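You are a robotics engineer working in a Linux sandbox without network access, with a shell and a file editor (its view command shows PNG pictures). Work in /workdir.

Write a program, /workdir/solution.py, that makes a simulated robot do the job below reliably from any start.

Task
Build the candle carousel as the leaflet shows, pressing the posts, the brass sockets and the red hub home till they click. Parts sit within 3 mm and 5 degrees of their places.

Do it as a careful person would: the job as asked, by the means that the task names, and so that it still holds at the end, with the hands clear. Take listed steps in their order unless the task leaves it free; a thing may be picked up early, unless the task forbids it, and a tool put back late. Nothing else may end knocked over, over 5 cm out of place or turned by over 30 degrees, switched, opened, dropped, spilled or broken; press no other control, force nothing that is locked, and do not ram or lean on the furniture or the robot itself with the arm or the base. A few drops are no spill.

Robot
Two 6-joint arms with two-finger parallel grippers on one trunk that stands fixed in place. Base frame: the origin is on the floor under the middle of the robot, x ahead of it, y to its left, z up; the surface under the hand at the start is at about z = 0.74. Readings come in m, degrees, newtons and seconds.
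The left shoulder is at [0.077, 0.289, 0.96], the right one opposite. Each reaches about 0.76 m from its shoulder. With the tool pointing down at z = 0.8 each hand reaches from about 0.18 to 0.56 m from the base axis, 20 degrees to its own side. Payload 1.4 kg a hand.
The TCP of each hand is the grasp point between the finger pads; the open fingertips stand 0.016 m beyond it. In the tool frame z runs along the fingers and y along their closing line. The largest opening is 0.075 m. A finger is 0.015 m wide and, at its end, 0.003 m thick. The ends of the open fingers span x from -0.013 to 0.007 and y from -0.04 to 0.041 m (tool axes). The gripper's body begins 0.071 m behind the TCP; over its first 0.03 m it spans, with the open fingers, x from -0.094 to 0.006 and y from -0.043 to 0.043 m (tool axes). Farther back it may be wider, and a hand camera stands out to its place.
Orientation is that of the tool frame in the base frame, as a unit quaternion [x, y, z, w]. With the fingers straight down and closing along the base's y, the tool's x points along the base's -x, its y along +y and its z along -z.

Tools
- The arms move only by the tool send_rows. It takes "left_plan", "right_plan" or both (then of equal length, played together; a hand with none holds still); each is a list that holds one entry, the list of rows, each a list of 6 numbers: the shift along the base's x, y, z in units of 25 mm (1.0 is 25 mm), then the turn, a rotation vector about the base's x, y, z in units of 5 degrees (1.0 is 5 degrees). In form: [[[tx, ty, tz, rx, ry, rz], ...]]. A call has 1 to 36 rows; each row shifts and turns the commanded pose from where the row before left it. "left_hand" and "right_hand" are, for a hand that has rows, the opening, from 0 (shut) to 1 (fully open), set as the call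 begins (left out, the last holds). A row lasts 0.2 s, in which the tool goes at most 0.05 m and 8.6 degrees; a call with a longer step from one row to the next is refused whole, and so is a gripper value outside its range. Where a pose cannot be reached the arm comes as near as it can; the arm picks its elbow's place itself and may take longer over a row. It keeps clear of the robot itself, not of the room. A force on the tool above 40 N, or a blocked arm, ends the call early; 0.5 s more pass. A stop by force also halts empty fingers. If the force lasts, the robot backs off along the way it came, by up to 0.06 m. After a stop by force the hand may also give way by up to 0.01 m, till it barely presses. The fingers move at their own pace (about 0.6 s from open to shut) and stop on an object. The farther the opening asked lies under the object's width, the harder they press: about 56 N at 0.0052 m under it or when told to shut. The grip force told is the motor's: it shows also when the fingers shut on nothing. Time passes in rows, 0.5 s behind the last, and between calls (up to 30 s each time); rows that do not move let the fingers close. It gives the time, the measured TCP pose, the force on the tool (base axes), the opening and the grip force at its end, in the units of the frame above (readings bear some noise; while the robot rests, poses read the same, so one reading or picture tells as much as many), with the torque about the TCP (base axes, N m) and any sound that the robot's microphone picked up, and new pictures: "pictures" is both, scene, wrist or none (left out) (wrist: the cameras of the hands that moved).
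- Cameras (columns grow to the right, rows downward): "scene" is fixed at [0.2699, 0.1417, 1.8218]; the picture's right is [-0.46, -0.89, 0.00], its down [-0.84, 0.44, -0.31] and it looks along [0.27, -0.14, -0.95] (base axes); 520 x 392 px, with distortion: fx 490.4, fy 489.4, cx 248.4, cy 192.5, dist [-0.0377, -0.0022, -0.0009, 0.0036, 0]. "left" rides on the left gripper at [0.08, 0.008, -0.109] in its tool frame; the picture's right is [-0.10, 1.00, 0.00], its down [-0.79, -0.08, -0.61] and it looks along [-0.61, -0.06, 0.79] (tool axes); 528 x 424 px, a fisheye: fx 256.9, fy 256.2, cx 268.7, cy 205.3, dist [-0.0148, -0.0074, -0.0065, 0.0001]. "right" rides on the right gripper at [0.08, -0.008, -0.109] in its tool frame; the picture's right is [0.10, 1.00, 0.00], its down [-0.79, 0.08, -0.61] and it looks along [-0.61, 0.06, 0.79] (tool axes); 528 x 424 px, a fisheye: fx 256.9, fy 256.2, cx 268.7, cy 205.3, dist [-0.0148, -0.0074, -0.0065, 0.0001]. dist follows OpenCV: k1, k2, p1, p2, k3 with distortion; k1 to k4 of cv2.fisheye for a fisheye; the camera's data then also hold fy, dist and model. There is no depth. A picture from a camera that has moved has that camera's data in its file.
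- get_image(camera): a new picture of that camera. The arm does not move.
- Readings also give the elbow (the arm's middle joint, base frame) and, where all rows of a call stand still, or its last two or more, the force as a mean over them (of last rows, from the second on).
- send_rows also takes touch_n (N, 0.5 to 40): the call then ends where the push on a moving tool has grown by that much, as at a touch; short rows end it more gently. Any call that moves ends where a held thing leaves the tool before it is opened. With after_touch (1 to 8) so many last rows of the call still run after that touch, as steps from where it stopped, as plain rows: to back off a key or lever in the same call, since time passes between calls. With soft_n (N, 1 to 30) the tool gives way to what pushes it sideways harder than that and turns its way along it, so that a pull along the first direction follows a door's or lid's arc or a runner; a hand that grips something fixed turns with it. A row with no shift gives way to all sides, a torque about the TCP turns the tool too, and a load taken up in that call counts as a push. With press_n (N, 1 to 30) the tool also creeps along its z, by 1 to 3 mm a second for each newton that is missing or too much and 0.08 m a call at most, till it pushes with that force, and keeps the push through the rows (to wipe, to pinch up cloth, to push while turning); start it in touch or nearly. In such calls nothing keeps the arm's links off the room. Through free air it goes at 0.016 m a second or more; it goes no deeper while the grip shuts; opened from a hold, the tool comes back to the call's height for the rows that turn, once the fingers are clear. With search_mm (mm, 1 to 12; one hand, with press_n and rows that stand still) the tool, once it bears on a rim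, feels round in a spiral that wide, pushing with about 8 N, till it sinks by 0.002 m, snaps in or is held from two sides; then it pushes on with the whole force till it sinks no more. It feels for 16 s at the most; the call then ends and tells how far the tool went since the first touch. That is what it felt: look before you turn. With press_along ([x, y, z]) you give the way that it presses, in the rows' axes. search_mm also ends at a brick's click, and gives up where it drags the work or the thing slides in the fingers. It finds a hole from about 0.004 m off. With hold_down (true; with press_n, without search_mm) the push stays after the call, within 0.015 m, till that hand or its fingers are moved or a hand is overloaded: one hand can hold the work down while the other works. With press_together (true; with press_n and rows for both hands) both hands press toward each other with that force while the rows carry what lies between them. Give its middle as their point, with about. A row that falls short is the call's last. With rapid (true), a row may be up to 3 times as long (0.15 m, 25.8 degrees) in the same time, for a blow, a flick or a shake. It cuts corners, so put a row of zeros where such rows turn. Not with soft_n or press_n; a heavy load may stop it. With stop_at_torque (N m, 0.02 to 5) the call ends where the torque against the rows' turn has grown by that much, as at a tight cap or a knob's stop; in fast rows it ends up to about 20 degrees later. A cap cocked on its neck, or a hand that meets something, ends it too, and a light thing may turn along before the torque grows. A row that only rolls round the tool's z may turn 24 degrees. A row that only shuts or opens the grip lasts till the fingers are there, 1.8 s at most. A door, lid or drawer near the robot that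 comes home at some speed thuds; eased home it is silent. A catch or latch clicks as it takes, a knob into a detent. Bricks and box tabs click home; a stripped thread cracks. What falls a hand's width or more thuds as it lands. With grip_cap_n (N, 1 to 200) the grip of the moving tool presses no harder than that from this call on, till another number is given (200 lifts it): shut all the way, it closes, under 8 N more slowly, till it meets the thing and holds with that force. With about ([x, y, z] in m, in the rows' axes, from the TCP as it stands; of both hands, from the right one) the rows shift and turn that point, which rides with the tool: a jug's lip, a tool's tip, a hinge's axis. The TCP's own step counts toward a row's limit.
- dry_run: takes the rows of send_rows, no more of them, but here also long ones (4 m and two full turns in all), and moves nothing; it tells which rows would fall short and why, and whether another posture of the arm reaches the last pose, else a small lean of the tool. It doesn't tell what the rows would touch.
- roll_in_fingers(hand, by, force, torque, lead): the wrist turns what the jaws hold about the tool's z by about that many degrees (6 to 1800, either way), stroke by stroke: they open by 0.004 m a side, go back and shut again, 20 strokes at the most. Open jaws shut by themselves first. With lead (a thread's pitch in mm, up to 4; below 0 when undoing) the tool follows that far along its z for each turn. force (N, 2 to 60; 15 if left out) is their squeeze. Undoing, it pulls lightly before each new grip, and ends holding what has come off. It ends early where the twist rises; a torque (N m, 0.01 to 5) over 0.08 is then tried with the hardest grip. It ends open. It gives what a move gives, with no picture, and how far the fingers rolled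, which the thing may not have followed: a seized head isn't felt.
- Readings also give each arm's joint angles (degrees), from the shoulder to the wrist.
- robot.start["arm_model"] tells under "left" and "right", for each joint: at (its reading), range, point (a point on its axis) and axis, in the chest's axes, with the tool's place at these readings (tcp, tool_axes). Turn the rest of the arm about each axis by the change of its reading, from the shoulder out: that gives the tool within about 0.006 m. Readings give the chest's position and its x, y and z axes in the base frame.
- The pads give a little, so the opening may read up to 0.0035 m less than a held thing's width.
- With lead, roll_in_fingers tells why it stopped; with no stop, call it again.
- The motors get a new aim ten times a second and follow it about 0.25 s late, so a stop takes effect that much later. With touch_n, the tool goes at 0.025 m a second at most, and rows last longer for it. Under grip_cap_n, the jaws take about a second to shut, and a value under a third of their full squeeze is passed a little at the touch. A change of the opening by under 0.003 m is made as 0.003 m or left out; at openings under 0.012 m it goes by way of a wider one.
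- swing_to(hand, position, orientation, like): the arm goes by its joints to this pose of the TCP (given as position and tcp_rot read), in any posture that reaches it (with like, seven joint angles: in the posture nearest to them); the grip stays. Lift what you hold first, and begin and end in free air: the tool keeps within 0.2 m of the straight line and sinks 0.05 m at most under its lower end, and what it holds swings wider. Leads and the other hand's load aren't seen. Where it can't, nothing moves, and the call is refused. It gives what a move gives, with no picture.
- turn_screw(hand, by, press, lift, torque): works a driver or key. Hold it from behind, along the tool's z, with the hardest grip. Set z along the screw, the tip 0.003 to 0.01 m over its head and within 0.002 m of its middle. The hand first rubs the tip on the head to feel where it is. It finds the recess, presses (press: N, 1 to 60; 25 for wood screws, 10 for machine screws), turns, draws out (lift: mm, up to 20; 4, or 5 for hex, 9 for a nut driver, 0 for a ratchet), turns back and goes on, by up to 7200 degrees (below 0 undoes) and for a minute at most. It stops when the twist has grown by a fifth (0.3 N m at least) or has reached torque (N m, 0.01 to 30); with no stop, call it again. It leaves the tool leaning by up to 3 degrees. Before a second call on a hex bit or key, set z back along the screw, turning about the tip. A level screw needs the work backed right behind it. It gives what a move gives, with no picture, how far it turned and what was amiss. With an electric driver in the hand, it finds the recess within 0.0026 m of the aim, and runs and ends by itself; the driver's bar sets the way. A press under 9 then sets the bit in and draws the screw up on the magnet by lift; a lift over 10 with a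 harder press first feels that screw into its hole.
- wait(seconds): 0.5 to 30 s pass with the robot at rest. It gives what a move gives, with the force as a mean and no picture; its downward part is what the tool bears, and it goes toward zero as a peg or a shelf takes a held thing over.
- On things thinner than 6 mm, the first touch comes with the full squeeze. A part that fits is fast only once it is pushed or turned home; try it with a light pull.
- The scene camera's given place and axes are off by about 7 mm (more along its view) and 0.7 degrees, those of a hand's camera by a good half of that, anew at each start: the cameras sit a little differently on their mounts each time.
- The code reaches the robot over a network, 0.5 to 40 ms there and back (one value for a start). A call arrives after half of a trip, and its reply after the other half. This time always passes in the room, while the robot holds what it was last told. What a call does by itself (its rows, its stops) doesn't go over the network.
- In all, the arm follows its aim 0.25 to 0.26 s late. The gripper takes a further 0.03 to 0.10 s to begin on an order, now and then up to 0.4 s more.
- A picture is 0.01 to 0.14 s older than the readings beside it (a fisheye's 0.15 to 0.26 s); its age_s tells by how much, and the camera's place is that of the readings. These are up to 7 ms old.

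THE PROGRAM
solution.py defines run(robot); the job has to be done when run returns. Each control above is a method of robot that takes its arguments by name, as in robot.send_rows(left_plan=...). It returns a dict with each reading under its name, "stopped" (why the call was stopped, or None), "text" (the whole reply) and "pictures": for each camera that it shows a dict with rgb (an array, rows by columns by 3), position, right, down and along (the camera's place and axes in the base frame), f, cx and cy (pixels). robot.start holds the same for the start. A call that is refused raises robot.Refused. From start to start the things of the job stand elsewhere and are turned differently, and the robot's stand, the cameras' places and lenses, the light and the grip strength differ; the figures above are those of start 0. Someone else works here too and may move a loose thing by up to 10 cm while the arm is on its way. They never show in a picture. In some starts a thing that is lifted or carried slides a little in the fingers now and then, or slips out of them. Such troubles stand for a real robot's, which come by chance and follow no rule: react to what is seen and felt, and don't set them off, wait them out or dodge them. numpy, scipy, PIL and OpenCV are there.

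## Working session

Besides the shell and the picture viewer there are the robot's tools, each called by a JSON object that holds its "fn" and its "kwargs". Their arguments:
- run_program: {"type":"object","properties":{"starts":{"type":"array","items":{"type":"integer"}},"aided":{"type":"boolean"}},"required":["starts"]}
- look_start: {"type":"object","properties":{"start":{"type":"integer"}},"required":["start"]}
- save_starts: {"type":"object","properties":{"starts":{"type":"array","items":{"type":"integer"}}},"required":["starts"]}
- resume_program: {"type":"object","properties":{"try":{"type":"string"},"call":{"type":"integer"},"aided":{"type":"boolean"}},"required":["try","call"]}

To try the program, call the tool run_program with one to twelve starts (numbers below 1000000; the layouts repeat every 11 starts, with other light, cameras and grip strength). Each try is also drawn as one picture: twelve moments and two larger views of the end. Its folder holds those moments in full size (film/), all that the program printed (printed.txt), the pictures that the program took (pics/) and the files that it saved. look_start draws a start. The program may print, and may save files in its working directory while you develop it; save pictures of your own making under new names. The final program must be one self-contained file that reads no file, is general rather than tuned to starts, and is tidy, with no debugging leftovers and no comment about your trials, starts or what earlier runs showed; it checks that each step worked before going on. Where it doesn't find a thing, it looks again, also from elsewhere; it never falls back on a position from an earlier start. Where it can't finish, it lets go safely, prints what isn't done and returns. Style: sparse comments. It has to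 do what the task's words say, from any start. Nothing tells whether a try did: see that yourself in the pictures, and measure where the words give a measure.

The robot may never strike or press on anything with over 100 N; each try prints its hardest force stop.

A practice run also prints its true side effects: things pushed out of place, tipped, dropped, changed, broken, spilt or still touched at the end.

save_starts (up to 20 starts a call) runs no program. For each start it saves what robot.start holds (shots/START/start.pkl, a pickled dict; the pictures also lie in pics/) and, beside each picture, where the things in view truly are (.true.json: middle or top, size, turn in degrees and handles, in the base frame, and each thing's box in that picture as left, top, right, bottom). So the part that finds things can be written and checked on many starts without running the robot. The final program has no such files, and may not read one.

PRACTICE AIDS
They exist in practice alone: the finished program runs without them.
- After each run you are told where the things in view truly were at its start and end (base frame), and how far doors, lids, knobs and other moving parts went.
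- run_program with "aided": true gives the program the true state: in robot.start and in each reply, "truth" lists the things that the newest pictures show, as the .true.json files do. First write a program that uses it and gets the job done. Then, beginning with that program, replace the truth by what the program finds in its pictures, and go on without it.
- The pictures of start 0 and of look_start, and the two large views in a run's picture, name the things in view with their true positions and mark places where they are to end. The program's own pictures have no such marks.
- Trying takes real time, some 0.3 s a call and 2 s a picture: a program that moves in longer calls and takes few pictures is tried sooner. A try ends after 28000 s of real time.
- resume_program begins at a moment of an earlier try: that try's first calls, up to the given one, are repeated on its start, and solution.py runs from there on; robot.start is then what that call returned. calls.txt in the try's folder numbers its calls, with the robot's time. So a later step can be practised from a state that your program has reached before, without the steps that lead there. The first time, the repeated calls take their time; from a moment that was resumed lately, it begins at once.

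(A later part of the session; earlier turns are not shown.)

```bash
cd /workdir; head -c 29000 src/60_job.py
```

```text
# ---------------------------------------------------------------- the job

class Kind:
    """How a part is gripped and fitted; lengths in mm along the part's axis."""

    def __init__(self, side, width, grips, tip, gates, press=False, turns=None, lever=0):
        self.side, self.width, self.grips, self.tip = side, width * MM, grips, tip * MM
        self.gates, self.depth = np.array(gates) * MM, gates[0] * MM
        self.press, self.turns, self.lever = press, turns, lever * MM
        self.opening = min(self.width + 0.016, FULL_WIDTH)


KINDS = {
    'post': Kind('right', 15, [(0, 0, z, 0) for z in (75, 90)], -13.3, [13.3], press=True),
    'turntable': Kind('left', 7, [(0, 0, z, 0) for z in (80, 95, 110)], 0, [23]),
    'tree': Kind('right', 23.8, [(0, 0, 14.5, 0)], -7.5, [7.5]),
    'bar': Kind('right', 26, [(0, y, 11.5, 90) for y in (-30, -15)], 0, [44, 16.2], turns=(0, 180), lever=78),
    'socket': Kind('right', 20.8, [(0, 0, 17.5, 0)], -10.6, [10.6], press=True),
    'candle': Kind('right', 14, [(0, 0, z, 0) for z in (40, 50)], 0, [15]),
    'hub': Kind('left', 58, [(0, 0, 13, 0)], 0, [16], press=True),
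    'vane': Kind('left', 10, [(x, 0, 12, 0) for x in (14, 8)], -17, [17], turns=(0,), lever=15),
}
PAD = np.array([0, 0, 7 * MM])
WORK_AREA = {'base': (0.3, 0.66, -0.22, 0.14), 'tray': (0.4, 0.7, -0.52, -0.18), 'rack': (0.18, 0.55, 0.08, 0.42),
             'turntable': (0.38, 0.72, 0.0, 0.36), 'hub': (0.36, 0.7, 0.12, 0.47), 'bar': (0.24, 0.56, -0.48, -0.1)}
SEARCH_TURNS = {'tray': np.arange(-42, 43, 3), 'rack': np.arange(-51, 52, 3), 'bar': np.arange(-90, 90, 5)}
HOLE_PERIOD = {'base': 360, 'turntable': 120, 'hub': 60}
SLIDE = np.array([1.5 * MM, 0.25 * MM, 1.5 * MM, 0.6 * DEG, 2 * DEG, 0.6 * DEG])
U = np.array([1e3, 1e3, 1e3, 57.3, 57.3, 57.3])


def note(*words):
    pass


class Job:
    def __init__(self, robot):
        self.robot, world, shapes = robot, World(), kit_shapes()
        self.world, self.shares, self.done = world, {}, 0
        self.arms = {side: Arm(world, side, robot) for side in ('left', 'right')}
        self.arms['left'].other, self.arms['right'].other = self.arms['right'], self.arms['left']
        scene = Body(world, 'camera', (), None, camera_pose(robot.start['pictures']['scene']), spread(6, 10, 0.7, 0.7))
        self.cameras = {'scene': scene, **{side: arm.camera for side, arm in self.arms.items()}}
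        self.table = Body(world, 'table', (), None, pose((0.5, 0, TABLE)), spread(0, 1.5, 0.1, 0))
        self.fence = Body(world, 'fence', [box(None, (700, 900), (-700, 600), (740, 1020)),
                                           box(None, (400, 900), (-900, -545), (740, 835))])
        self.things = {kind: Body(world, kind, shapes[kind], self.table, sd=np.zeros(6)) for kind in WORK_AREA}
        for thing in self.things.values():
            thing.known = False
        self.base, self.turntable, self.hub = (self.things[k] for k in ('base', 'turntable', 'hub'))
        self.stock = {kind: [Body(world, kind, shapes[kind], self.things['tray'], place(*p), spread(0.4, 0.3, 0.7, 0))
                             for p in places] for kind, places in TRAY_PLACES.items()}
        self.stock['vane'] = [Body(world, 'vane', shapes['vane'], self.things['rack'], place(*p) @ pose(turn=(0, 2 * DEG, 0)),
                                   spread(0.4, 0.3, 0.7, 1)) for p in RACK_PLACES]

    # -------------------------------------------------------- looking

    def shot(self, name):
        return Shot(self.cameras[name], self.robot.get_image(camera=name)['pictures'][name])

    def fit(self, shot, bodies):
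        """Matches a group. Gives the share of its outlines that was found (None if out of view) and each body's."""
        saved, shares, quality = self.world.save(), {}, None
        while bodies:
            result = shot.match(bodies)
            note('fit', shot, bodies, result)
            shares.update({b: share for b, (share, count) in zip(bodies, result) if count > 10})
            total = sum(count for _, count in result)
            if quality is None and total > 12:
                quality = sum(share * count for share, count in result) / total - 0.05 * max(shot.surprise - 6, 0)
            bad = [b for b in bodies if shares.get(b, 1) < 0.35]
            if total > 12 and quality >= 0.35 and not bad:
                break
            self.world.restore(saved)
            if total <= 12 or quality < 0.35:
                break
            bodies = [b for b in bodies if b not in bad]
        return quality, shares

    def track(self, shot, thing):
        """Follows a thing, also if it has shifted. Gives the share of it that was seen, or None if it is out of view."""
        before = self.world.save()
        quality, shares = self.fit(shot, thing.group())
        if quality is not None and quality < 0.68:
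            first = self.world.save()
            self.world.restore(before)
            if thing.parent is self.table:
                thing.loosen(spread(7, 0, 0, 3))
                if self.turntable.parent is thing:
                    self.turntable.loosen(spread(0, 0, 0, 8))
            else:
                self.slide(thing, np.array([3, 1, 3, 1, 4, 1]))
            second, second_shares = self.fit(shot, thing.group())
            if second is not None and second > max(quality + 0.1, 0.45):
                note('shifted', thing.kind, quality, second)
                quality, shares = second, second_shares
            else:
                self.world.restore(first)
        if quality is not None and quality < 0.45 and thing.parent is self.table:
            x, y = thing.pose()[:2, 3]
            found = self.find(shot, thing, (x - 0.14, x + 0.14, y - 0.14, y + 0.14))
            if found:
                return found
        self.shares.update(shares)
        return quality

    def find(self, shot, thing, region):
        saved = self.world.save()
        for score, T in shot.candidates(thing, pose(UP * TABLE), region, SEARCH_TURNS.get(thing.kind, [0])):
            if score < 0.35:
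                break
            if thing.known and thing.kind in HOLE_PERIOD:
                T[:3, :3] = thing.pose()[:3, :3]
            thing.put(self.table, self.level(T), spread(6, 0.2, 0.1, 4))
            if thing.kind in HOLE_PERIOD:
                shot.match([thing])
                turn, dark, _ = shot.best_turn(thing, HOLE_PERIOD[thing.kind])
                T = thing.pose() @ place(yaw=turn)
                self.world.restore(saved)
                note('holes', thing.kind, turn, dark)
                if dark < 0.4:
                    continue
                thing.put(self.table, self.level(T), spread(6, 0.2, 0.1, 4))
            quality, shares = self.fit(shot, thing.group())
            note('find', thing.kind, score, T[:3, 3], quality, list(shares.values()))
            if (quality or 0) > 0.6 and shares.get(thing, 0) > 0.5 and min(shares.values()) > 0.2:
                self.shares.update(shares)
                return quality
            self.world.restore(saved)

    def level(self, T):
        """The pose on the table, in the table's frame, that lies under T."""
        T = inverse(self.table.pose()) @ T
        return pose((*T[:2, 3], 0), UP * heading(T[:3, 0]))

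    def root(self, body):
        while body.parent is not self.table and body.parent not in self.arms.values():
            body = body.parent
        return body

    def slide(self, part, scale=1.0):
        """Allows for a held part's having slid between the pads."""
        part.loosen(SLIDE * scale, inverse(part.local()) @ pose(PAD))

    def look(self, name, *wanted):
        """Takes a picture and matches the wanted bodies in it; `shares` then tells how well each was seen."""
        shot, self.shares = self.shot(name), {}
        for root in dict.fromkeys(self.root(b) for b in wanted):
            before = root.pose()
            quality = self.track(shot, root)
            if root.parent is self.table and quality is not None:
                if quality < 0.35 or norm(root.pose()[:3, 3] - before[:3, 3]) > 0.02:
                    raise Trouble(f'the {root.kind} is not where it was')
        return shot

    def survey(self):
        """Looks over the table from above until all that stands on it is known."""
        views = [('right', 0.33, -0.25, 10, 25), ('left', 0.33, 0.25, -10, 25), ('right', 0.43, -0.36, -10, 25),
                 ('left', 0.43, 0.27, 10, 25), ('right', 0.40, -0.13, 40, 15), ('left', 0.40, 0.14, -40, 15),
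                 ('right', 0.28, -0.36, -25, 5), ('left', 0.27, 0.32, 25, 5)]
        for i, (side, x, y, yaw, pitch) in enumerate(views):
            arm = self.arms[side]
            if i == 0:
                self.park(arm.other)
            arm.travel(arm.posture(shifted(tool_turn(yaw * DEG, pitch * DEG), (x, y, 0.96)))[0])
            shot, self.shares = self.shot(side), {}
            things = [t for t in self.things.values() if t.parent is self.table]
            for thing in sorted(things, key=lambda t: not t.known):
                if thing.known:
                    self.track(shot, thing)
                elif np.mean(WORK_AREA[thing.kind][2:]) * y > -0.02:
                    self.find(shot, thing, WORK_AREA[thing.kind])
            if i == 4:
                self.park(arm)
            if i >= 5 and all(t.known for t in things):
                return
        raise Trouble('not found: ' + ', '.join(t.kind for t in self.things.values() if not t.known))

    def park(self, arm):
        way = 1 if arm.side == 'left' else -1
        q = arm.posture(shifted(tool_turn(way * 0.5, 0.1), (0.24, way * 0.43, 0.98)))[0]
        if np.abs(q - arm.true_joints()).max() > 0.1:
            arm.travel(q)

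    def watch(self, arm, marks, part, postures):
        """Sets the idle arm's camera to see the marks across the working camera's line of sight.

        It keeps clear of the working arm's coming postures, the last of which is the one to be watched."""
        n, middle, worker, mount = 2500, marks.mean(0), arm.other, arm.camera.local()
        T = tool_turn(heading(middle - arm.chain.points[0]) + RANDOM.uniform(-1.3, 1.3, n), RANDOM.uniform(0.1, 1.35, n))
        ray = unit(np.c_[RANDOM.uniform(-0.55, 0.1, n), RANDOM.uniform(-0.9, 0.9, n), np.ones(n)])
        T[:, :3, 3] = middle - (T[:, :3, :3] @ (mount[:3, 3] + ray * RANDOM.uniform(0.15, 0.34, (n, 1)))[..., None])[..., 0]
        T[0] = arm.pose()
        eyes = (T @ mount)[:, :3, 3]
        sight = unit(middle - eyes)
        own_sight = unit(middle - (worker.chain.forward(postures[-1])[0] @ worker.camera.local())[:3, 3])
        merit = norm(np.cross(sight, own_sight), axis=1) / (norm(middle - eyes, axis=1) + 0.1)
        uv, seen = project(self.robot.start['pictures'][arm.side], apply(inverse(T @ mount), marks))
        merit *= ramp(-sight[:, 2], 0.05, 0.3) * ramp(-sight[:, 2], 0.95, 0.5) * seen.all(1)
        merit *= ramp(norm(uv.mean(1) - [265, 190], axis=1), 330, 120) * ramp(uv[..., 1].min(1), 20, 70)
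        merit[0] *= 1.25
        order = np.argsort(-merit)[:1200]
        q, room = arm.posture(T[order])
        order, q = order[room > 6 * DEG][:400], q[room > 6 * DEG][:400]
        now = worker.q
        for posture in postures:
            worker.q = posture - worker.error(posture)
            free = arm.clearance(q, FULL_WIDTH, cap=0.04) > np.where(order, 0.036, 0.031) if len(q) else []
            order, q = order[free], q[free]
        arm.known = part.known = False
        hidden = np.array([trace(self.world, worker.camera, eyes[i], marks)[0].mean() for i in order[:60]])
        arm.known = part.known = True
        worker.q = now
        merit = merit[order[:60]] * (1 - hidden) ** 2
        note('watch', merit.max() if len(merit) else None, len(q), len(merit) and order[merit.argmax()])
        for i in np.argsort(-merit)[:3]:
            try:
                if order[i]:
                    arm.travel(q[i])
                return True
            except NoWay:
                pass
        self.park(arm)
        return False

    # -------------------------------------------------------- planning

    def grips(self, kind):
        """Tool poses in the part's frame, and how much each is preferred."""
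        best = 28 if KINDS[kind].press else 38
        options = [(place(*at) @ tool_turn(0.0, pitch * DEG) @ pose(-PAD), -0.06 * abs(pitch - best) - 0.5 * i)
                   for i, at in enumerate(KINDS[kind].grips) for pitch in range(24, 62, 4)]
        return np.array([g for g, _ in options]), np.array([p for _, p in options]) * MM

    def rate(self, arm, part, at, grips, ignore, rise, turns=None):
        """For each grip, the best of the part's equal turns at a pose: its merit and the part's pose."""
        kind = KINDS[part.kind]
        bearing = heading(at[:3, 3] - arm.chain.points[0]) - heading(at[:3, 0])
        turns = np.array(turns or kind.turns or bearing / DEG + np.arange(-60, 61, 10))
        spots = np.array([at @ place(yaw=t) for t in turns])
        tools = spots[None] @ grips[:, None]
        q, room = arm.posture(tools.reshape(-1, 4, 4))
        high, high_room = arm.posture(shifted(tools.reshape(-1, 4, 4), UP * rise))
        room = np.minimum(room, high_room)
        if kind.press:
            room = np.minimum(room, 72 * DEG - q[:, 3])
        merit, k = np.full(len(q), -1.0), np.flatnonzero(room > 3 * DEG)
        if len(k):
            gaps = [arm.room(q[k] + (high[k] - q[k]) * t, kind.opening, [part, self.fence, *ignore], cap=0.016) for t in (0, 0.5, 1)]
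            merit[k] = (np.min(gaps, 0) + 0.3 * np.mean(gaps, 0) - 0.01 * ramp(room[k], 20 * DEG, 3 * DEG)
                        - 0.003 * np.abs(q[k, 4] - np.pi / 2))
        merit = merit.reshape(len(grips), -1)
        outer = [s.distance(apply(inverse(grips), np.vstack([p.balls[:, :3] for p in part.solids if p.hides]))).min(1)
                 for s in arm.solids]
        return np.minimum(merit.max(1), np.min(outer, 0) + 0.005), spots[merit.argmax(1)]

    def plan(self, arm, part, host, seat):
        """The grip, in the part's frame, that leaves most room both where the part is and where it goes."""
        kind = KINDS[part.kind]
        grips, liking = self.grips(part.kind)
        taking, spots = self.rate(arm, part, part.pose(), grips, [], 0.03)
        fitting, _ = self.rate(arm, part, host.pose() @ seat, grips, [], kind.depth + 0.015)
        i = (np.minimum(taking, fitting) + 0.2 * (taking + fitting) + liking).argmax()
        note('plan', part.kind, i, taking[i] * 1000, fitting[i] * 1000)
        if min(taking[i], fitting[i]) < -4 * MM:
            raise Trouble(f'there is no room to fit the {part.kind}')
        return inverse(part.pose()) @ spots[i] @ grips[i]

    def aim(self, arm, part, host, seat):
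        """The seat, turned to suit the grip that the hand has."""
        grip = inverse(part.local())
        along = heading(grip[:3, 2]) / DEG if KINDS[part.kind].turns is None else 0
        merit, spots = self.rate(arm, part, host.pose() @ seat, (place(yaw=-along) @ grip)[None], [], KINDS[part.kind].depth + 0.015)
        note('aim', merit * 1000)
        if merit[0] < -5 * MM:
            raise Trouble(f'the {part.kind} cannot be fitted from this grip')
        return inverse(host.pose()) @ spots[0] @ place(yaw=-along)

    # -------------------------------------------------------- handling

    def postures(self, arm, poses):
        q, room = arm.posture(np.array(poses))
        if room.min() < 0:
            raise Trouble(f'the {arm.side} arm cannot reach that far')
        return q

    def approach(self, arm, poses):
        """Travels to the first of these tool poses, with the other arm clear of them all."""
        q = self.postures(arm, poses)
        if arm.crowded(q):
            self.park(arm.other)
        try:
            arm.travel(q[0])
        except NoWay:
            self.park(arm.other)
            arm.travel(q[0])

    def grasp(self, arm, part, grip):
        kind, home = KINDS[part.kind], self.root(part)

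        def above(height, back=0.0):
            T = part.pose() @ grip
            return shifted(T, UP * height - back * T[:3, 2])

        arm.set_width(kind.opening)
        self.approach(arm, [above(0.035, 0.02), above(0.02), above(0)])
        self.look(arm.side, part)
        arm.line(above(0.022))
        self.look(arm.side, part)
        arm.settle(above(0.02), PAD, np.array([1, 1, 0.2, 0.05, 0.05, 0.05]), 2 * MM)
        arm.line(above(0.001), 0.03)
        self.look(arm.side, part)
        arm.settle(above(0), PAD, np.array([1, 1, 0.7, 0.04, 0.04, 0.04]), 1 * MM)
        note('grip miss', arm.miss(above(0), PAD) * U)
        held = inverse(arm.pose()) @ part.pose()
        arm.set_width(0)
        note('width', arm.width, arm.reply[arm.side + '_grasp_force'])
        if abs(arm.width - kind.width) > 4 * MM:
            raise Trouble(f'the {part.kind} was not gripped')
        # The pads centre the part and square it to themselves.
        spot = apply(grip, PAD)
        across = held[1, :3] * [1, 1, 0] if kind.turns is None else grip[:3, 1]
        square = pose(turn=np.cross(held[:3, :3] @ unit(across), [0, 1, 0])) @ held
        part.put(arm, shifted(square, apply(held, spot) * [1, 0, 1] - apply(square, spot)), spread(0, 0, 0, 3 * (part.kind in HOLE_PERIOD)))
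        self.slide(part)
        if home is not part:
            home.loosen(spread(2, 0, 0, 1))

    def lift(self, arm, part):
        arm.line(shifted(arm.pose(), UP * 0.032), 0.03, free=False)
        self.look(arm.side, part)
        note('in hand', self.world.x[part.k] * U, self.shares.get(part))

    def jostle(self, host, amount=1.0):
        """Allows for the carousel's having been touched."""
        self.base.loosen(spread(1, 0, 0, 0.5) * amount)
        if host.rides_on(self.turntable):
            self.turntable.loosen(spread(0.2, 0, 0.4, 3) * amount)

    def insert(self, arm, part, host, seat):
        kind = KINDS[part.kind]
        weights = np.array([1, 1, 0, 0.015, 0.015, kind.lever])

        def goal(height):
            return shifted(host.pose() @ seat, UP * height) @ inverse(part.local())

        def tip():
            return apply(part.local(), UP * kind.tip)

        def miss(height):
            return arm.miss(goal(height), tip())

        def look(both):
            self.world.focus = apply(host.pose() @ seat, UP * (kind.tip + kind.depth + 0.005))
            self.look(arm.side, host, part)
            if both and watched:
                if part.parent is arm:
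                    self.slide(part, 0.4)
                self.look(arm.other.side, host, part)

        def hover(gate, height):
            back = arm.fall(tip())[:3] * [1, 1, 0] * min(height, 8 * MM)
            arm.line(shifted(goal(gate + height), -back), 0.03, free=miss(gate)[2] < -2 * MM)

        def line_up(gate, bias):
            for i in range(5):
                look(both=i % 2 == 0)
                off = miss(gate - 0.7 * MM)
                aside = norm((off + arm.fall(tip()) * off[2] + np.r_[bias, 0, 0, 0]) * weights)
                note('hover', off * U, aside * 1000)
                if aside > 5 * MM or norm(off[3:5]) > 2.5 * DEG or not 1.5 * MM < -off[2] < 10 * MM:
                    hover(gate, 13 * MM)
                    hover(gate, 5 * MM)
                    continue
                arm.settle(shifted(goal(gate - 0.7 * MM), bias), tip(), weights, 0.45 * MM, falling=True)
                if aside < 1.1 * MM:
                    return

        def enter(gate):
            off = miss(gate)
            note('aligned', (off + arm.fall(tip()) * (off[2] - 0.7 * MM)) * U, off[2] * 1000)
            arm.dip(tip(), 4.5 * MM - miss(gate)[2])
            note('dip', miss(gate) * U)
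            if miss(gate)[2] < 3 * MM:
                arm.wiggle(tip())
                note('wiggle', miss(gate) * U)
            if 0 < miss(gate)[2] < 3.5 * MM:
                arm.push(tip(), 14 if kind.press else 8)
                note('pushed', miss(gate) * U)
            self.jostle(host)
            return miss(gate)[2] > 3.5 * MM

        way = [goal(kind.depth + 0.02), goal(0), goal(kind.depth + 0.035), goal(kind.depth + 0.005)]
        mouth = apply(host.pose() @ seat, UP * (kind.tip + kind.depth))
        marks = mouth + np.array([(0, 0, 2), (0, 0, 6), (12, 0, 8), (-12, 0, 8), (0, 12, 8), (0, -12, 8)]) * MM
        watched = self.watch(arm.other, marks, part, self.postures(arm, way))
        self.approach(arm, way[:1])
        self.slide(part, 0.5)
        look(both=False)
        arm.clicked = False
        for gate in kind.gates:
            for attempt in range(9):
                hover(gate, 5 * MM)
                line_up(gate, (0.5 + 0.15 * attempt) * MM * (attempt > 1) * np.array([np.cos(2.4 * attempt), np.sin(2.4 * attempt), 0]))
                if enter(gate):
                    break
                self.slide(part, 0.4)
                arm.line(shifted(arm.pose(), UP * 0.012), 0.03, free=False)
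            else:
                raise Trouble(f'the {part.kind} does not go in')
        arm.line(goal(-1.5 * MM), 0.015, free=False)
        note('down', miss(0) * U)
        if kind.press:
            arm.clicked or any(arm.push(tip(), force) for force in (19, 25, 30, 35))
        elif miss(0)[2] < -1 * MM:
            arm.wiggle(tip())
        note('seated', miss(0) * U, self.world.x[part.k] * U)
        arm.set_width(kind.opening)
        part.put(host, seat, spread(0.5, 3, 2, 0 if part.kind not in HOLE_PERIOD and not kind.turns else 4))
        self.jostle(host, 2)
        arm.line(shifted(arm.pose(), UP * 0.032), 0.04)
        look(both=True)
        note('placed', part.kind, self.world.x[part.k] * U, self.shares.get(part), part.pose()[:3, 3] * 1000)

    def fit_part(self, part, host, holes):
        arm = self.arms[KINDS[part.kind].side]
        seat = self.present(arm, host, holes) if len(holes) > 1 else place(*holes[0])
        self.grasp(arm, part, self.plan(arm, part, host, seat))
        self.lift(arm, part)
        self.insert(arm, part, host, self.aim(arm, part, host, seat))

    def spin(self, arm, host, turn, ideal):
        """Turns the turntable by up to `turn`, with the open fingers either side of a tree or a vane."""
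        rotor, handles = self.turntable, [b for b in host.group() if b.parent is host and b.kind in ('tree', 'vane')]
        if not handles:
            return False
        kind, opening = KINDS[handles[0].kind], KINDS[handles[0].kind].width + (0.009 if host is rotor else 0.016)
        spots = np.array([apply(h.pose() @ place(*kind.grips[0]), UP * 3 * MM) for h in handles]) - host.pose()[:3, 3]
        lag = np.sign(turn) * (0.7 * (opening - kind.width) + 2 * MM) / norm(spots[0, :2])
        angles = np.linspace(0, turn + lag, int(abs(turn + lag) / (6 * DEG)) + 2)
        which, pitch, share = (a.ravel() for a in np.meshgrid(range(len(handles)), np.arange(40, 62, 5) * DEG, (0.3, 0.5, 0.7)))

        def tools(angle, k):
            spot = apply(pose(turn=UP * angle), spots[which[k]])
            yaw = ideal + np.pi * (host is rotor) + share[k] * (wrap(heading(spots[which[k]].T) - ideal) + angle)
            return shifted(tool_turn(yaw, pitch[k]), host.pose()[:3, 3] + spot) @ pose(-PAD)

        alive, least, nominal, reached = np.arange(len(which)), np.ones(len(which)), rotor.nominal, 0
        for angle in angles:
            rotor.nominal = nominal @ pose(turn=UP * angle)
            q, room = arm.posture(np.concatenate([tools(angle, alive), shifted(tools(angle, alive), UP * 0.025)]))
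            gaps = np.where(room > 4 * DEG, arm.room(q, opening, [self.fence], cap=0.01), -1).reshape(2, -1).min(0)
            if gaps.max() < 2 * MM:
                break
            least[alive] = np.minimum(least[alive], gaps)
            alive, reached = alive[gaps >= 2 * MM], angle
        rotor.nominal = nominal
        note('spin', turn / DEG, reached / DEG, lag / DEG, least[alive].max() * 1000)
        if abs(reached) < abs(lag) + 12 * DEG:
            return False
        k = alive[[(least[alive] + 0.002 * share[alive]).argmax()]]
        self.park(arm.other)
        arm.set_width(opening)
        self.approach(arm, [shifted(tools(t * reached, k)[0], UP * h) for h in (0.025, 0) for t in (0, 0.3, 0.7, 1)])
        self.look(arm.side, host)
        spots = np.array([apply(h.pose() @ place(*kind.grips[0]), UP * 3 * MM) for h in handles]) - host.pose()[:3, 3]
        arm.settle(shifted(tools(0, k)[0], UP * 0.025), PAD, np.array([1, 1, 0.2, 0.05, 0.05, 0.05]), 1.5 * MM)
        arm.line(tools(0, k)[0], 0.03)
        arm.glide(np.concatenate([tools(reached * t, k) for t in eased(abs(reached) / (25 * DEG))]))
        arm.line(tools(reached - 0.7 * lag, k)[0], 0.02)
        rotor.put(rotor.parent, rotor.local() @ pose(turn=UP * (reached - lag)), spread(0.3, 0.3, 0.5, 7))
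        self.jostle(host)
        arm.line(shifted(arm.pose(), UP * 0.028), 0.04)
        self.look(arm.side, host)
        note('spun', self.world.x[rotor.k] * U)
        return True

    def present(self, arm, host, holes):
        """Turns one of the empty holes to where the arm reaches it well, and gives its seat."""
        middle = host.pose()[:3, 3]
        if host is self.turntable:
            ideal, slack = heading(self.base.pose()[:3, 0]) + 175 * DEG, 35 * DEG
        else:
            ideal, slack = heading(middle - arm.chain.points[0]) - 8 * DEG, 15 * DEG
        seats = [place(*h) for h in holes]
        seats = [s for s in seats if all(norm(b.local()[:3, 3] - s[:3, 3]) > 8 * MM for b in host.group() if b.parent is host)]
        for attempt in range(4):
            turns = np.array([wrap(ideal - heading(host.pose()[:3, :3] @ (s[:3, 3] * [1, 1, 0]))) for s in seats])
            i = (np.abs(turns) - 0.3 * turns * (np.abs(turns) > 60 * DEG - 20 * DEG * (host is self.hub))).argmin()
            note('present', turns / DEG)
            if abs(turns[i]) < slack or attempt == 3 or not self.spin(arm, host, turns[i], ideal):
                return seats[i]

    def steps(self):
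        """The leaflet: each part, what it goes on, and the places open to it."""
        stock, base = self.stock, self.base
        return [*[(part, base, [hole]) for part, hole in zip(stock['post'][::-1], POST_HOLES)],
                (self.turntable, base, [(0, 0, 27.2)]),
                *[(part, self.turntable, TREE_HOLES) for part in stock['tree']],
                (self.things['bar'], base, [(0, 0, 152.8)]),
                *[(part, base, [hole]) for part, hole in zip(stock['socket'], SOCKET_HOLES)],
                *[(part, socket, [(0, 0, 4.3)]) for part, socket in zip(stock['candle'], stock['socket'])],
                (self.hub, self.turntable, [(0, 0, 153.5)]),
                *[(part, self.hub, VANE_HOLES) for part in stock['vane']]]

    def build(self):
        if not self.done:
            self.survey()
        for part, host, holes in self.steps()[self.done:]:
            self.fit_part(part, host, holes)
            self.done += 1
        for arm in self.arms.values():
            self.park(arm)


def run(robot):
    Job(robot).build()
```

```bash
cd /workdir; cat dev/wrap.py; cat dev/n.sh dev/mk.sh dev/res.py dev/v2.py dev/ed.py; ls runs | tail -12
```

```text
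# ---- development wrapper
import pickle as _pk, time as _tm, os as _os, traceback as _tb, base64 as _b64
_KEYS = ('stopped', 'text', 'taken', 'truth', 'pictures', 'clock', 'wall')
class _Rec:
    def __init__(s, robot, start):
        s.r = robot; s.start = start; s.Refused = robot.Refused; s.log = [('start', {}, start)]; s.n = 0
    def __getattr__(s, name):
        def f(**k):
            r = getattr(s.r, name)(**k); s.n += 1; r['wall'] = _tm.time()
            s.log.append((name, k, {a: ({c: {x: y for x, y in p.items() if x != 'rgb'} for c, p in b.items()} if a == 'pictures' else b) for a, b in r.items() if a != 'text' or r.get('stopped') or 'reach' in b}))
            if r.get('stopped') or any(k not in _KEYS and not k.startswith(('left', 'right', 'chest')) for k in r): note('REPLY', r.get('stopped'), {k: v for k, v in r.items() if k not in _KEYS and not k.startswith(('left', 'right', 'chest'))})
            return r
        return f
_T0 = _tm.time(); _LOG = []; _SNAP = []; _STATE = []; _CK = {}
def _f(v):
    if isinstance(v, (float, np.floating)): return '%.3g' % v
    if isinstance(v, (list, tuple)): return '[' + ' '.join(_f(a) for a in v) + ']'
    if isinstance(v, np.ndarray): return '[' + ' '.join('%.1f' % a if abs(v).max() > 1.5 else '%.2f' % a for a in v.ravel()) + ']'
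    return str(v)
def note(*w):
    if w[0] == 'fit':
        _, shot, bodies, res = w
        if sum(c for s, c in res) < 1: return
        cam = shot.camera.parent.side if shot.camera.parent else 'scene'
        w = ['  fit', cam, ' '.join('%s:%.2f/%d' % (b.kind[:4], s, c) for b, (s, c) in zip(bodies, res) if c > 0), 's%.1f' % getattr(shot, 'surprise', 0)]
        if hasattr(shot, 'last'):
            o, wt, seen, fit = shot.last; _SNAP.append((REC.n, cam, w[2], (o['uv'] + o['normal'] * fit[:, None]).astype('f2'), wt.astype('f2'), o['plain']))
    _LOG.append('%d %s' % (REC.n, ' '.join(_f(a) for a in w))); open('live.txt', 'a').write(_LOG[-1] + '\n')
def _state(W):
    return [(None if b.parent is None else W.bodies.index(b.parent), b.nominal, b.known) for b in W.bodies]
_match = Shot.match
def _m(s, bodies):
    W = s.world; first = not _STATE or _STATE[-1][0] != REC.n
    _STATE.append((REC.n, W.bodies.index(s.camera), [W.bodies.index(b) for b in bodies], W.x.copy(), W.P.astype('f4') if first else None,
                   _state(W), [(b.q, b.play, b.width) for b in W.bodies if b.kind == 'hand'], s.camera.balance, W.focus))
    out = _match(s, bodies); _STATE[-1] += (W.x.copy(),)
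    return out
Shot.match = _m
_ARM = ('q', 'play', 'width', 'friction', 'breakaway', 'command', 'doubt')
_fit_part = Job.fit_part
def _fp(job, *a):
    W = job.world
    _CK[REC.n] = dict(n=REC.n, x=W.x.copy(), P=W.P.copy(), bodies=_state(W), done=job.done, arms={s: {k: np.copy(getattr(m, k)) if k != 'width' else m.width for k in _ARM} for s, m in job.arms.items()},
                      balance={c: getattr(b, 'balance', None) for c, b in job.cameras.items()}, rnd=RANDOM.bit_generator.state)
    note('STEP', job.done, a[0].kind, 'cpu %.0f wall %.0f' % (_tm.process_time(), _tm.time() - _T0))
    return _fit_part(job, *a)
Job.fit_part = _fp
_init = Job.__init__
def _i(job, robot):
    _init(job, robot)
    if RESUME:
        c, W = RESUME[1], job.world; W.x, W.P, job.done = c['x'], c['P'], c['done']; RANDOM.bit_generator.state = c['rnd']
        for b, (p, nom, kn) in zip(W.bodies, c['bodies']): b.parent, b.nominal, b.known = None if p is None else W.bodies[p], nom, kn
        for s, m in job.arms.items():
            m.__dict__.update(c['arms'][s])
            for f, sg in zip(m.fingers, (-1, 1)): f.nominal = pose((0, sg * m.width / 2, 0))
        for n, b in c['balance'].items():
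            if b is not None: job.cameras[n].balance = b
Job.__init__ = _i
RESUME = _pk.loads(_b64.b64decode(RESUME)) if 'RESUME' in globals() else None
_run = run
def run(robot):
    global REC
    REC = _Rec(robot, RESUME[0] if RESUME else robot.start); np.set_printoptions(precision=2, suppress=True, linewidth=190)
    if RESUME: REC.n = RESUME[1]['n']; REC.log += [('', {}, {})] * REC.n
    try: _run(REC)
    except Exception: print(_tb.format_exc()[-1000:])
    finally:
        for n, v in dict(log=REC.log, snap=_SNAP, state=_STATE, ck=_CK).items(): _pk.dump(v, open(n + '.pkl', 'wb'))
        open('notes.txt', 'w').write('\n'.join(_LOG) + '\n'); print('cpu %.0f calls %d' % (_tm.process_time(), REC.n))
# n.sh run [from] [to]: compact notes
f=$(ls -d /workdir/runs/$1* | head -1)/notes.txt
awk -v a=${2:-0} -v b=${3:-99999} '$1>=a && $1<=b' $f | grep -v -E "  fit|route|REPLY None|holes" 
cd /workdir; cat src/[1-9]*.py $@ dev/wrap.py > solution.py; python3 -c "import solution"
# res.py RUN step [stop]: builds solution.py that resumes at the start of a step
import sys,glob,pickle,base64,os
d=sorted(glob.glob(f'/workdir/runs/{sys.argv[1]}*'))[0]; ck=pickle.load(open(d+'/ck.pkl','rb')); start=pickle.load(open(d+'/log.pkl','rb'))[0][2]
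c=next(c for c in ck.values() if c['done']==int(sys.argv[2]))
extra=f"\nRESUME = {base64.b64encode(pickle.dumps((start,c)))!r}\n"
if len(sys.argv)>3: extra+=f"_steps = Job.steps\nJob.steps = lambda s: _steps(s)[:{sys.argv[3]}]\n"
open('/tmp/res.py','w').write(extra); os.system('sh /workdir/dev/mk.sh /tmp/res.py'); print(d.split('/')[-1],'call',c['n'])
from rp import *
def zoom(r,call,point=None,half=30,scale=6,wire=True,gamma=0.8):
    P=next(t for t in r.S if t[0]>=call)[4]; bodies=r.state(call,after=True); sh=r.shot(call); J=r.job
    if len(r.S[0])<10: J.world.P=P.astype(float); sh.match(bodies)
    held=[b for b in J.world.bodies if b.parent in J.arms.values() and b.kind in KINDS]
    if not held and point is None: point=J.world.focus
    p=point if point is not None else apply(held[0].pose(),UP*KINDS[held[0].kind].tip*0.3)
    if callable(p): p=p(J)
    uv=np.round(sh.project(p[None])[0][0]).astype(int)
    rgb=np.pad(r.rgb(call),((half,half),(half,half),(0,0))); uv=np.clip(uv,0,[527,423])
    im=rgb[uv[1]:uv[1]+2*half,uv[0]:uv[0]+2*half]
    im=cv2.resize(((im/255.)**gamma*255).astype(np.uint8),None,fx=scale,fy=scale,interpolation=cv2.INTER_CUBIC)
    o=sh.outline([b for b in J.world.bodies if b.solids and b.present() and b.kind not in('hand','finger','fence')],2.0)
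    if o is not None and wire:
        off,m=sh.edges(o); w=(m*np.exp(-0.5*(off/0.9)**2)).sum(0)
        for u,a,pl in zip(o['uv'],w,o['plain']):
            cv2.circle(im,tuple(int(v) for v in np.round((u-uv+half+0.5)*scale-0.5)),1,(0,255,255) if a>0.08 else (0,0,255) if pl else (255,0,255),-1)
    return im
if __name__=='__main__':
    r=Replay(sys.argv[1]); calls=[int(c) for c in sys.argv[2].split(',')]; half=int(sys.argv[3]) if len(sys.argv)>3 else 30
    sheet([zoom(r,c,half=half,scale=180/half) for c in calls],cols=4,flip=True,labels=calls)
def sub(f,a,b,n=1):
    f='/workdir/src/'+{'g':'10_geom','p':'20_parts','w':'30_world','s':'40_see','a':'50_arm','j':'60_job','k':'55_scene','h':'58_plan','r':'70_run'}.get(f,f)+'.py'
    s=open(f).read(); assert s.count(a)>=1,(f,a); assert n==0 or s.count(a)==1,('many',f,a); open(f,'w').write(s.replace(a,b))
def between(f,a,b,new):
    f='/workdir/src/'+{'g':'10_geom','p':'20_parts','w':'30_world','s':'40_see','a':'50_arm','j':'60_job','k':'55_scene','h':'58_plan','r':'70_run'}.get(f,f)+'.py'
    s=open(f).read(); assert s.count(a)==1,(f,a); i=s.index(a); j=len(s) if b is None else s.index(b,i+1); open(f,'w').write(s[:i]+new+s[j:])
014_start0
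015_start0
016_start0
017_start0
017_start1
017_start2
017_start3
018_start4
018_start5
018_start6
018_start7
018_start8
```

```bash
cd /workdir/dev; sh n.sh 018_start4 | tail -70
```

```text
359 placed socket [-0.24 -0.16 1.14 0.55 0.38 -0.00] 0.769 [556.1 -15.0 760.4]
359 STEP 8 socket cpu 54 wall 463
359 plan socket 9 11.1 10.6
374 grip miss [-0.20 -0.06 -1.16 0.32 0.11 0.03]
376 width 0.0193 57.2
378 in hand [-1.01 0.18 -0.08 -0.36 -0.21 -0.03] 0.866
378 aim [11.8]
378 watch 2.72 84 840
386 hover [-5.8 -2.6 -8.8 -0.4 0.2 0.4] 3.41
389 hover [-1.9 -2.0 -5.4 -0.6 -0.1 -0.2] 0.618
390 aligned [0.15 -0.01 0.70 -0.09 -0.66 -0.26] -3.79
391 dip [0.0 -0.2 2.0 -0.1 -0.6 -0.3]
392 wiggle [-0.2 -0.4 2.4 -0.2 -0.6 -0.3]
393 push 14 [410.7 54.1 790.9] False
393 pushed [0.1 -0.6 2.4 -0.2 -0.6 -0.3]
397 hover [-3.5 -1.0 -7.0 0.3 -0.2 0.3] 1.81
400 hover [-2.7 -2.4 -7.3 -0.7 0.2 -0.1] 0.747
402 aligned [0.32 0.23 0.70 -0.04 -0.68 -0.24] -5.22
403 dip [0.1 -0.1 1.7 -0.1 -0.6 -0.2]
404 wiggle [-0.2 -0.4 2.6 -0.2 -0.5 -0.2]
405 push 14 [410.2 54.2 790.6] False
405 pushed [-0.2 -0.4 2.8 -0.2 -0.5 -0.3]
409 hover [-2.4 -2.3 -6.7 -0.5 -0.1 -0.0] 1.32
411 hover [-2.1 -0.8 -5.2 -1.2 0.7 0.2] 0.651
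412 aligned [-0.00 1.01 0.70 -0.64 0.17 0.19] -3.87
413 dip [-0.71 -0.31 1.18 -0.94 0.39 0.10]
414 wiggle [-0.5 -0.2 2.2 -0.9 0.4 0.1]
415 push 14 [410.2 53.9 791.1] False
415 pushed [-0.3 -0.5 2.2 -1.0 0.4 0.0]
419 hover [-2.5 -1.1 -6.3 -0.2 0.1 0.2] 1.48
422 hover [-2.1 -3.2 -7.5 -1.2 0.3 -0.3] 0.706
426 aligned [-0.78 -0.72 0.70 -0.51 -0.22 -0.11] -7.04
427 dip [-0.79 -0.68 0.73 -0.50 -0.22 -0.10]
428 wiggle [-0.4 -0.6 2.0 -0.5 -0.3 -0.2]
429 push 14 [410.8 55.2 791.1] False
429 pushed [-0.3 -0.9 2.2 -0.5 -0.3 -0.2]
433 hover [-2.4 -1.4 -6.6 0.2 -0.4 0.1] 1.71
435 hover [-1.2 -0.9 -5.6 -0.0 -0.1 -0.2] 0.877
436 aligned [1.05 0.05 0.70 0.29 -0.65 -0.46] -4.92
437 dip [-0.52 -0.65 0.87 0.01 -0.38 -0.38]
438 wiggle [-0.4 -0.5 1.9 0.0 -0.4 -0.4]
439 push 14 [410.3 55.1 791.3] False
439 pushed [-0.4 -0.6 1.9 0.0 -0.4 -0.4]
443 hover [-0.9 -0.5 -5.6 0.1 0.1 -0.4] 1.77
447 hover [-3.5 -1.4 -7.2 -1.0 1.2 -0.0] 0.495
447 aligned [-1.5 0.6 0.7 -0.4 0.6 -0.0] -6.46
448 dip [-1.49 0.61 1.12 -0.41 0.64 -0.00]
449 wiggle [-1.8 -0.7 1.5 -0.7 0.7 -0.2]
450 push 14 [411.0 54.6 791.6] False
450 pushed [-1.7 -0.7 1.6 -0.8 0.7 -0.2]
454 hover [-1.6 -1.7 -6.8 0.1 -0.3 0.0] 1.59
458 hover [-1.7 -3.4 -8.0 -0.8 -0.0 -0.2] 0.355
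458 aligned [0.58 -1.14 0.70 -0.13 -0.70 -0.20] -7.28
459 dip [0.12 -1.11 1.07 -0.12 -0.63 -0.12]
460 wiggle [-0.2 -1.4 1.9 -0.2 -0.6 -0.1]
461 push 14 [410.4 56.2 791.5] False
461 pushed [-0.2 -1.4 1.8 -0.2 -0.5 -0.1]
465 hover [-0.2 0.3 -5.4 0.6 -0.4 -0.1] 0.871
467 aligned [0.82 1.41 0.70 0.99 -0.74 -0.14] -5.66
468 dip [-0.12 0.48 0.17 0.71 -0.46 -0.14]
469 wiggle [-0.65 -0.78 0.80 0.44 -0.33 -0.26]
470 push 14 [410.5 55.3 792.0] False
470 pushed [-0.66 -0.79 0.90 0.33 -0.21 -0.27]
474 hover [-0.5 -0.4 -4.0 0.0 -0.2 0.0] 2.58
479 hover [-3.2 -2.2 -6.4 -1.2 0.9 0.3] 0.319
479 aligned [-1.42 -0.41 0.70 -0.69 0.35 0.32] -5.73
480 dip [-1.0 -0.3 1.5 -0.7 0.3 0.3]
481 wiggle [-1.2 -0.6 2.4 -0.7 0.3 0.3]
482 push 14 [410.4 54.5 790.7] False
482 pushed [-1.0 -0.8 2.5 -0.7 0.3 0.2]
```

```bash
cd /workdir/dev; for r in 018_start4 018_start6; do echo == $r; sh n.sh $r | awk '/STEP 7/{f=1} f' | grep -v hover | head -60; done
```

```text
== 018_start4
317 STEP 7 socket cpu 49 wall 397
317 plan socket 4 10.4 7.82
327 grip miss [-0.49 -0.27 -0.44 0.29 0.03 0.26]
329 width 0.0192 56.8
331 in hand [-0.2 0.1 0.3 0.4 1.5 0.0] 0.87
331 aim [7.9]
331 watch 2.07 11 1001
350 aligned [0.12 -0.26 0.70 1.20 -0.15 -0.46] -7.02
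351 dip [0.44 -0.03 1.14 1.22 -0.22 -0.46]
352 wiggle [0.2 -0.5 4.1 1.1 -0.2 -0.5]
353 down [-0.5 0.6 -6.7 -0.9 -0.5 0.2]
354 push 19 [557.0 -19.1 782.3] True
354 seated [-0.31 0.66 -0.54 -0.83 -0.59 0.19] [-1.4 0.3 0.6 0.3 2.7 0.0]
359 placed socket [-0.24 -0.16 1.14 0.55 0.38 -0.00] 0.769 [556.1 -15.0 760.4]
359 STEP 8 socket cpu 54 wall 463
359 plan socket 9 11.1 10.6
374 grip miss [-0.20 -0.06 -1.16 0.32 0.11 0.03]
376 width 0.0193 57.2
378 in hand [-1.01 0.18 -0.08 -0.36 -0.21 -0.03] 0.866
378 aim [11.8]
378 watch 2.72 84 840
390 aligned [0.15 -0.01 0.70 -0.09 -0.66 -0.26] -3.79
391 dip [0.0 -0.2 2.0 -0.1 -0.6 -0.3]
392 wiggle [-0.2 -0.4 2.4 -0.2 -0.6 -0.3]
393 push 14 [410.7 54.1 790.9] False
393 pushed [0.1 -0.6 2.4 -0.2 -0.6 -0.3]
402 aligned [0.32 0.23 0.70 -0.04 -0.68 -0.24] -5.22
403 dip [0.1 -0.1 1.7 -0.1 -0.6 -0.2]
404 wiggle [-0.2 -0.4 2.6 -0.2 -0.5 -0.2]
405 push 14 [410.2 54.2 790.6] False
405 pushed [-0.2 -0.4 2.8 -0.2 -0.5 -0.3]
412 aligned [-0.00 1.01 0.70 -0.64 0.17 0.19] -3.87
413 dip [-0.71 -0.31 1.18 -0.94 0.39 0.10]
414 wiggle [-0.5 -0.2 2.2 -0.9 0.4 0.1]
415 push 14 [410.2 53.9 791.1] False
415 pushed [-0.3 -0.5 2.2 -1.0 0.4 0.0]
426 aligned [-0.78 -0.72 0.70 -0.51 -0.22 -0.11] -7.04
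427 dip [-0.79 -0.68 0.73 -0.50 -0.22 -0.10]
428 wiggle [-0.4 -0.6 2.0 -0.5 -0.3 -0.2]
429 push 14 [410.8 55.2 791.1] False
429 pushed [-0.3 -0.9 2.2 -0.5 -0.3 -0.2]
436 aligned [1.05 0.05 0.70 0.29 -0.65 -0.46] -4.92
437 dip [-0.52 -0.65 0.87 0.01 -0.38 -0.38]
438 wiggle [-0.4 -0.5 1.9 0.0 -0.4 -0.4]
439 push 14 [410.3 55.1 791.3] False
439 pushed [-0.4 -0.6 1.9 0.0 -0.4 -0.4]
447 aligned [-1.5 0.6 0.7 -0.4 0.6 -0.0] -6.46
448 dip [-1.49 0.61 1.12 -0.41 0.64 -0.00]
449 wiggle [-1.8 -0.7 1.5 -0.7 0.7 -0.2]
450 push 14 [411.0 54.6 791.6] False
450 pushed [-1.7 -0.7 1.6 -0.8 0.7 -0.2]
458 aligned [0.58 -1.14 0.70 -0.13 -0.70 -0.20] -7.28
459 dip [0.12 -1.11 1.07 -0.12 -0.63 -0.12]
460 wiggle [-0.2 -1.4 1.9 -0.2 -0.6 -0.1]
461 push 14 [410.4 56.2 791.5] False
461 pushed [-0.2 -1.4 1.8 -0.2 -0.5 -0.1]
467 aligned [0.82 1.41 0.70 0.99 -0.74 -0.14] -5.66
468 dip [-0.12 0.48 0.17 0.71 -0.46 -0.14]
469 wiggle [-0.65 -0.78 0.80 0.44 -0.33 -0.26]
470 push 14 [410.5 55.3 792.0] False
== 018_start6
362 STEP 7 socket cpu 55 wall 469
362 plan socket 3 10.2 7.84
372 grip miss [0.28 -0.49 1.00 0.54 -0.33 0.40]
374 width 0.0194 57.8
376 in hand [-0.11 0.16 0.98 0.64 1.42 0.02] 0.865
376 aim [5.5]
376 watch 2.11 23 915
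398 aligned [-0.73 0.12 0.70 0.07 0.59 -0.30] -5.25
399 dip [0.01 0.69 1.33 0.15 0.37 -0.28]
400 wiggle [-0.2 0.9 4.4 -0.1 0.4 -0.2]
401 down [-0.2 0.5 -5.2 -0.0 -0.4 0.5]
402 push 19 [545.5 -38.5 782.0] True
402 seated [0.10 1.13 -1.45 -0.01 -0.39 0.58] [-1.0 0.4 1.4 0.6 2.3 0.0]
407 placed socket [0.08 -0.11 0.94 0.27 -0.18 -0.00] 0.587 [545.1 -33.4 760.8]
407 STEP 8 socket cpu 61 wall 536
407 plan socket 8 10.6 10.2
419 grip miss [0.58 -0.46 -0.41 0.08 -0.24 0.17]
421 width 0.019 58
423 in hand [-0.37 0.15 0.61 -0.09 -0.18 -0.04] 0.868
423 aim [9.9]
423 watch 2.67 65 518
428 shifted base 0.52 0.74
435 aligned [-0.06 -0.36 0.70 -0.35 -0.08 -0.07] -6.89
436 dip [0.3 -0.5 2.1 -0.4 -0.1 -0.2]
437 wiggle [0.1 -0.7 2.4 -0.4 -0.1 -0.2]
438 push 14 [394.2 23.2 790.7] False
438 pushed [0.0 -0.7 2.4 -0.5 -0.1 -0.2]
447 aligned [-0.03 -0.33 0.70 0.35 -1.07 -0.30] -8.03
448 dip [0.1 -0.1 1.9 0.4 -1.1 -0.3]
449 wiggle [-0.3 0.0 3.2 0.4 -1.1 -0.2]
450 push 14 [394.0 22.0 788.8] False
450 pushed [-0.4 0.4 3.5 0.4 -1.1 -0.2]
475 aligned [-0.06 0.65 0.70 0.78 -0.67 0.07] -6.7
476 dip [-0.1 0.8 2.5 0.8 -0.7 0.1]
477 wiggle [-0.4 0.6 3.0 0.7 -0.6 0.1]
478 push 14 [393.9 22.2 790.2] False
478 pushed [-0.4 0.5 2.8 0.7 -0.5 0.1]
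486 aligned [-0.81 -1.06 0.70 -0.66 0.50 -0.10] -6.49
487 dip [-0.7 -0.8 2.4 -0.6 0.4 -0.1]
488 wiggle [-0.6 -0.7 3.6 -0.6 0.4 -0.1]
489 down [-1.0 -0.6 -5.4 -0.6 0.5 0.0]
490 push 19 [392.8 21.7 788.1] False
491 push 25 [391.8 20.9 784.3] True
491 seated [0.9 1.2 -1.6 -0.2 0.1 -0.0] [0.1 -0.1 0.8 -1.0 -2.5 0.1]
496 placed socket [0.0 0.3 1.6 -0.4 -1.7 0.0] 0.614 [395.9 26.3 762.9]
496 STEP 9 socket cpu 75 wall 704
496 plan socket 4 10 8.03
507 grip miss [-0.18 0.69 -0.63 0.51 -0.39 0.29]
509 width 0.019 58.2
511 in hand [-0.34 0.25 1.03 0.68 1.28 -0.02] 0.871
511 aim [7.1]
511 watch 2.18 28 843
523 aligned [-0.2 0.1 0.7 0.6 -1.9 0.4] -7.11
524 dip [0.6 1.0 2.6 0.8 -2.1 0.4]
525 wiggle [0.4 0.9 2.5 0.8 -2.1 0.5]
526 push 14 [409.1 -121.3 791.4] False
526 pushed [0.3 0.9 2.2 0.8 -2.1 0.5]
530 shifted socket 0.662 0.787
531 aligned [-0.3 -0.5 0.7 0.8 -2.0 -0.2] -6.62
532 dip [-0.7 -0.6 -0.2 0.7 -1.9 -0.2]
```

```bash
cd /workdir/dev; export OMP_NUM_THREADS=1; awk '$1>=380 && $1<=402' ../runs/018_start4/notes.txt | grep fit; python3 v2.py 018_start4 385,386,389,396,397,400 36
```

```text
383   fit right base:0.64/35 turn:0.70/257 bar:0.92/29 post:0.87/48 tree:0.82/31 tree:0.83/73 tree:0.79/77 s6.5
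383   fit right sock:0.85/78 s2.0
385   fit right base:0.82/40 turn:0.69/254 bar:0.92/21 post:0.88/42 tree:0.74/36 tree:0.80/86 tree:0.86/68 sock:0.89/2 s3.8
385   fit right sock:0.86/86 s1.2
386   fit left base:0.68/86 turn:0.70/37 bar:0.73/9 post:0.71/72 tree:0.42/18 tree:0.62/14 sock:0.45/23 s2.3
386   fit left base:0.68/86 turn:0.65/35 bar:0.90/7 post:0.72/72 tree:0.43/15 tree:0.67/10 sock:0.43/23 s1.5
386   fit left sock:0.66/36 s2.9
386   fit left sock:0.70/32 s0.8
389   fit right base:0.86/30 turn:0.69/256 bar:0.92/20 post:0.85/42 tree:0.73/36 tree:0.82/91 tree:0.84/70 sock:0.92/2 s1.3
389   fit right sock:0.84/100 s2.0
396   fit right base:0.80/41 turn:0.72/257 bar:0.91/22 post:0.88/40 tree:0.73/36 tree:0.81/84 tree:0.83/68 sock:0.89/2 s1.4
396   fit right sock:0.83/85 s1.3
397   fit left base:0.73/89 turn:0.66/32 bar:0.64/10 post:0.70/71 tree:0.40/19 tree:0.73/15 sock:0.42/23 s2.0
397   fit left base:0.73/88 turn:0.64/33 bar:0.68/8 post:0.70/72 tree:0.42/18 tree:0.75/12 sock:0.43/23 s0.9
397   fit left sock:0.73/33 s2.2
400   fit right base:0.86/41 turn:0.70/252 bar:0.92/21 post:0.87/42 tree:0.75/36 tree:0.82/88 tree:0.85/69 sock:0.92/2 s2.3
400   fit right sock:0.82/86 s2.0
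```

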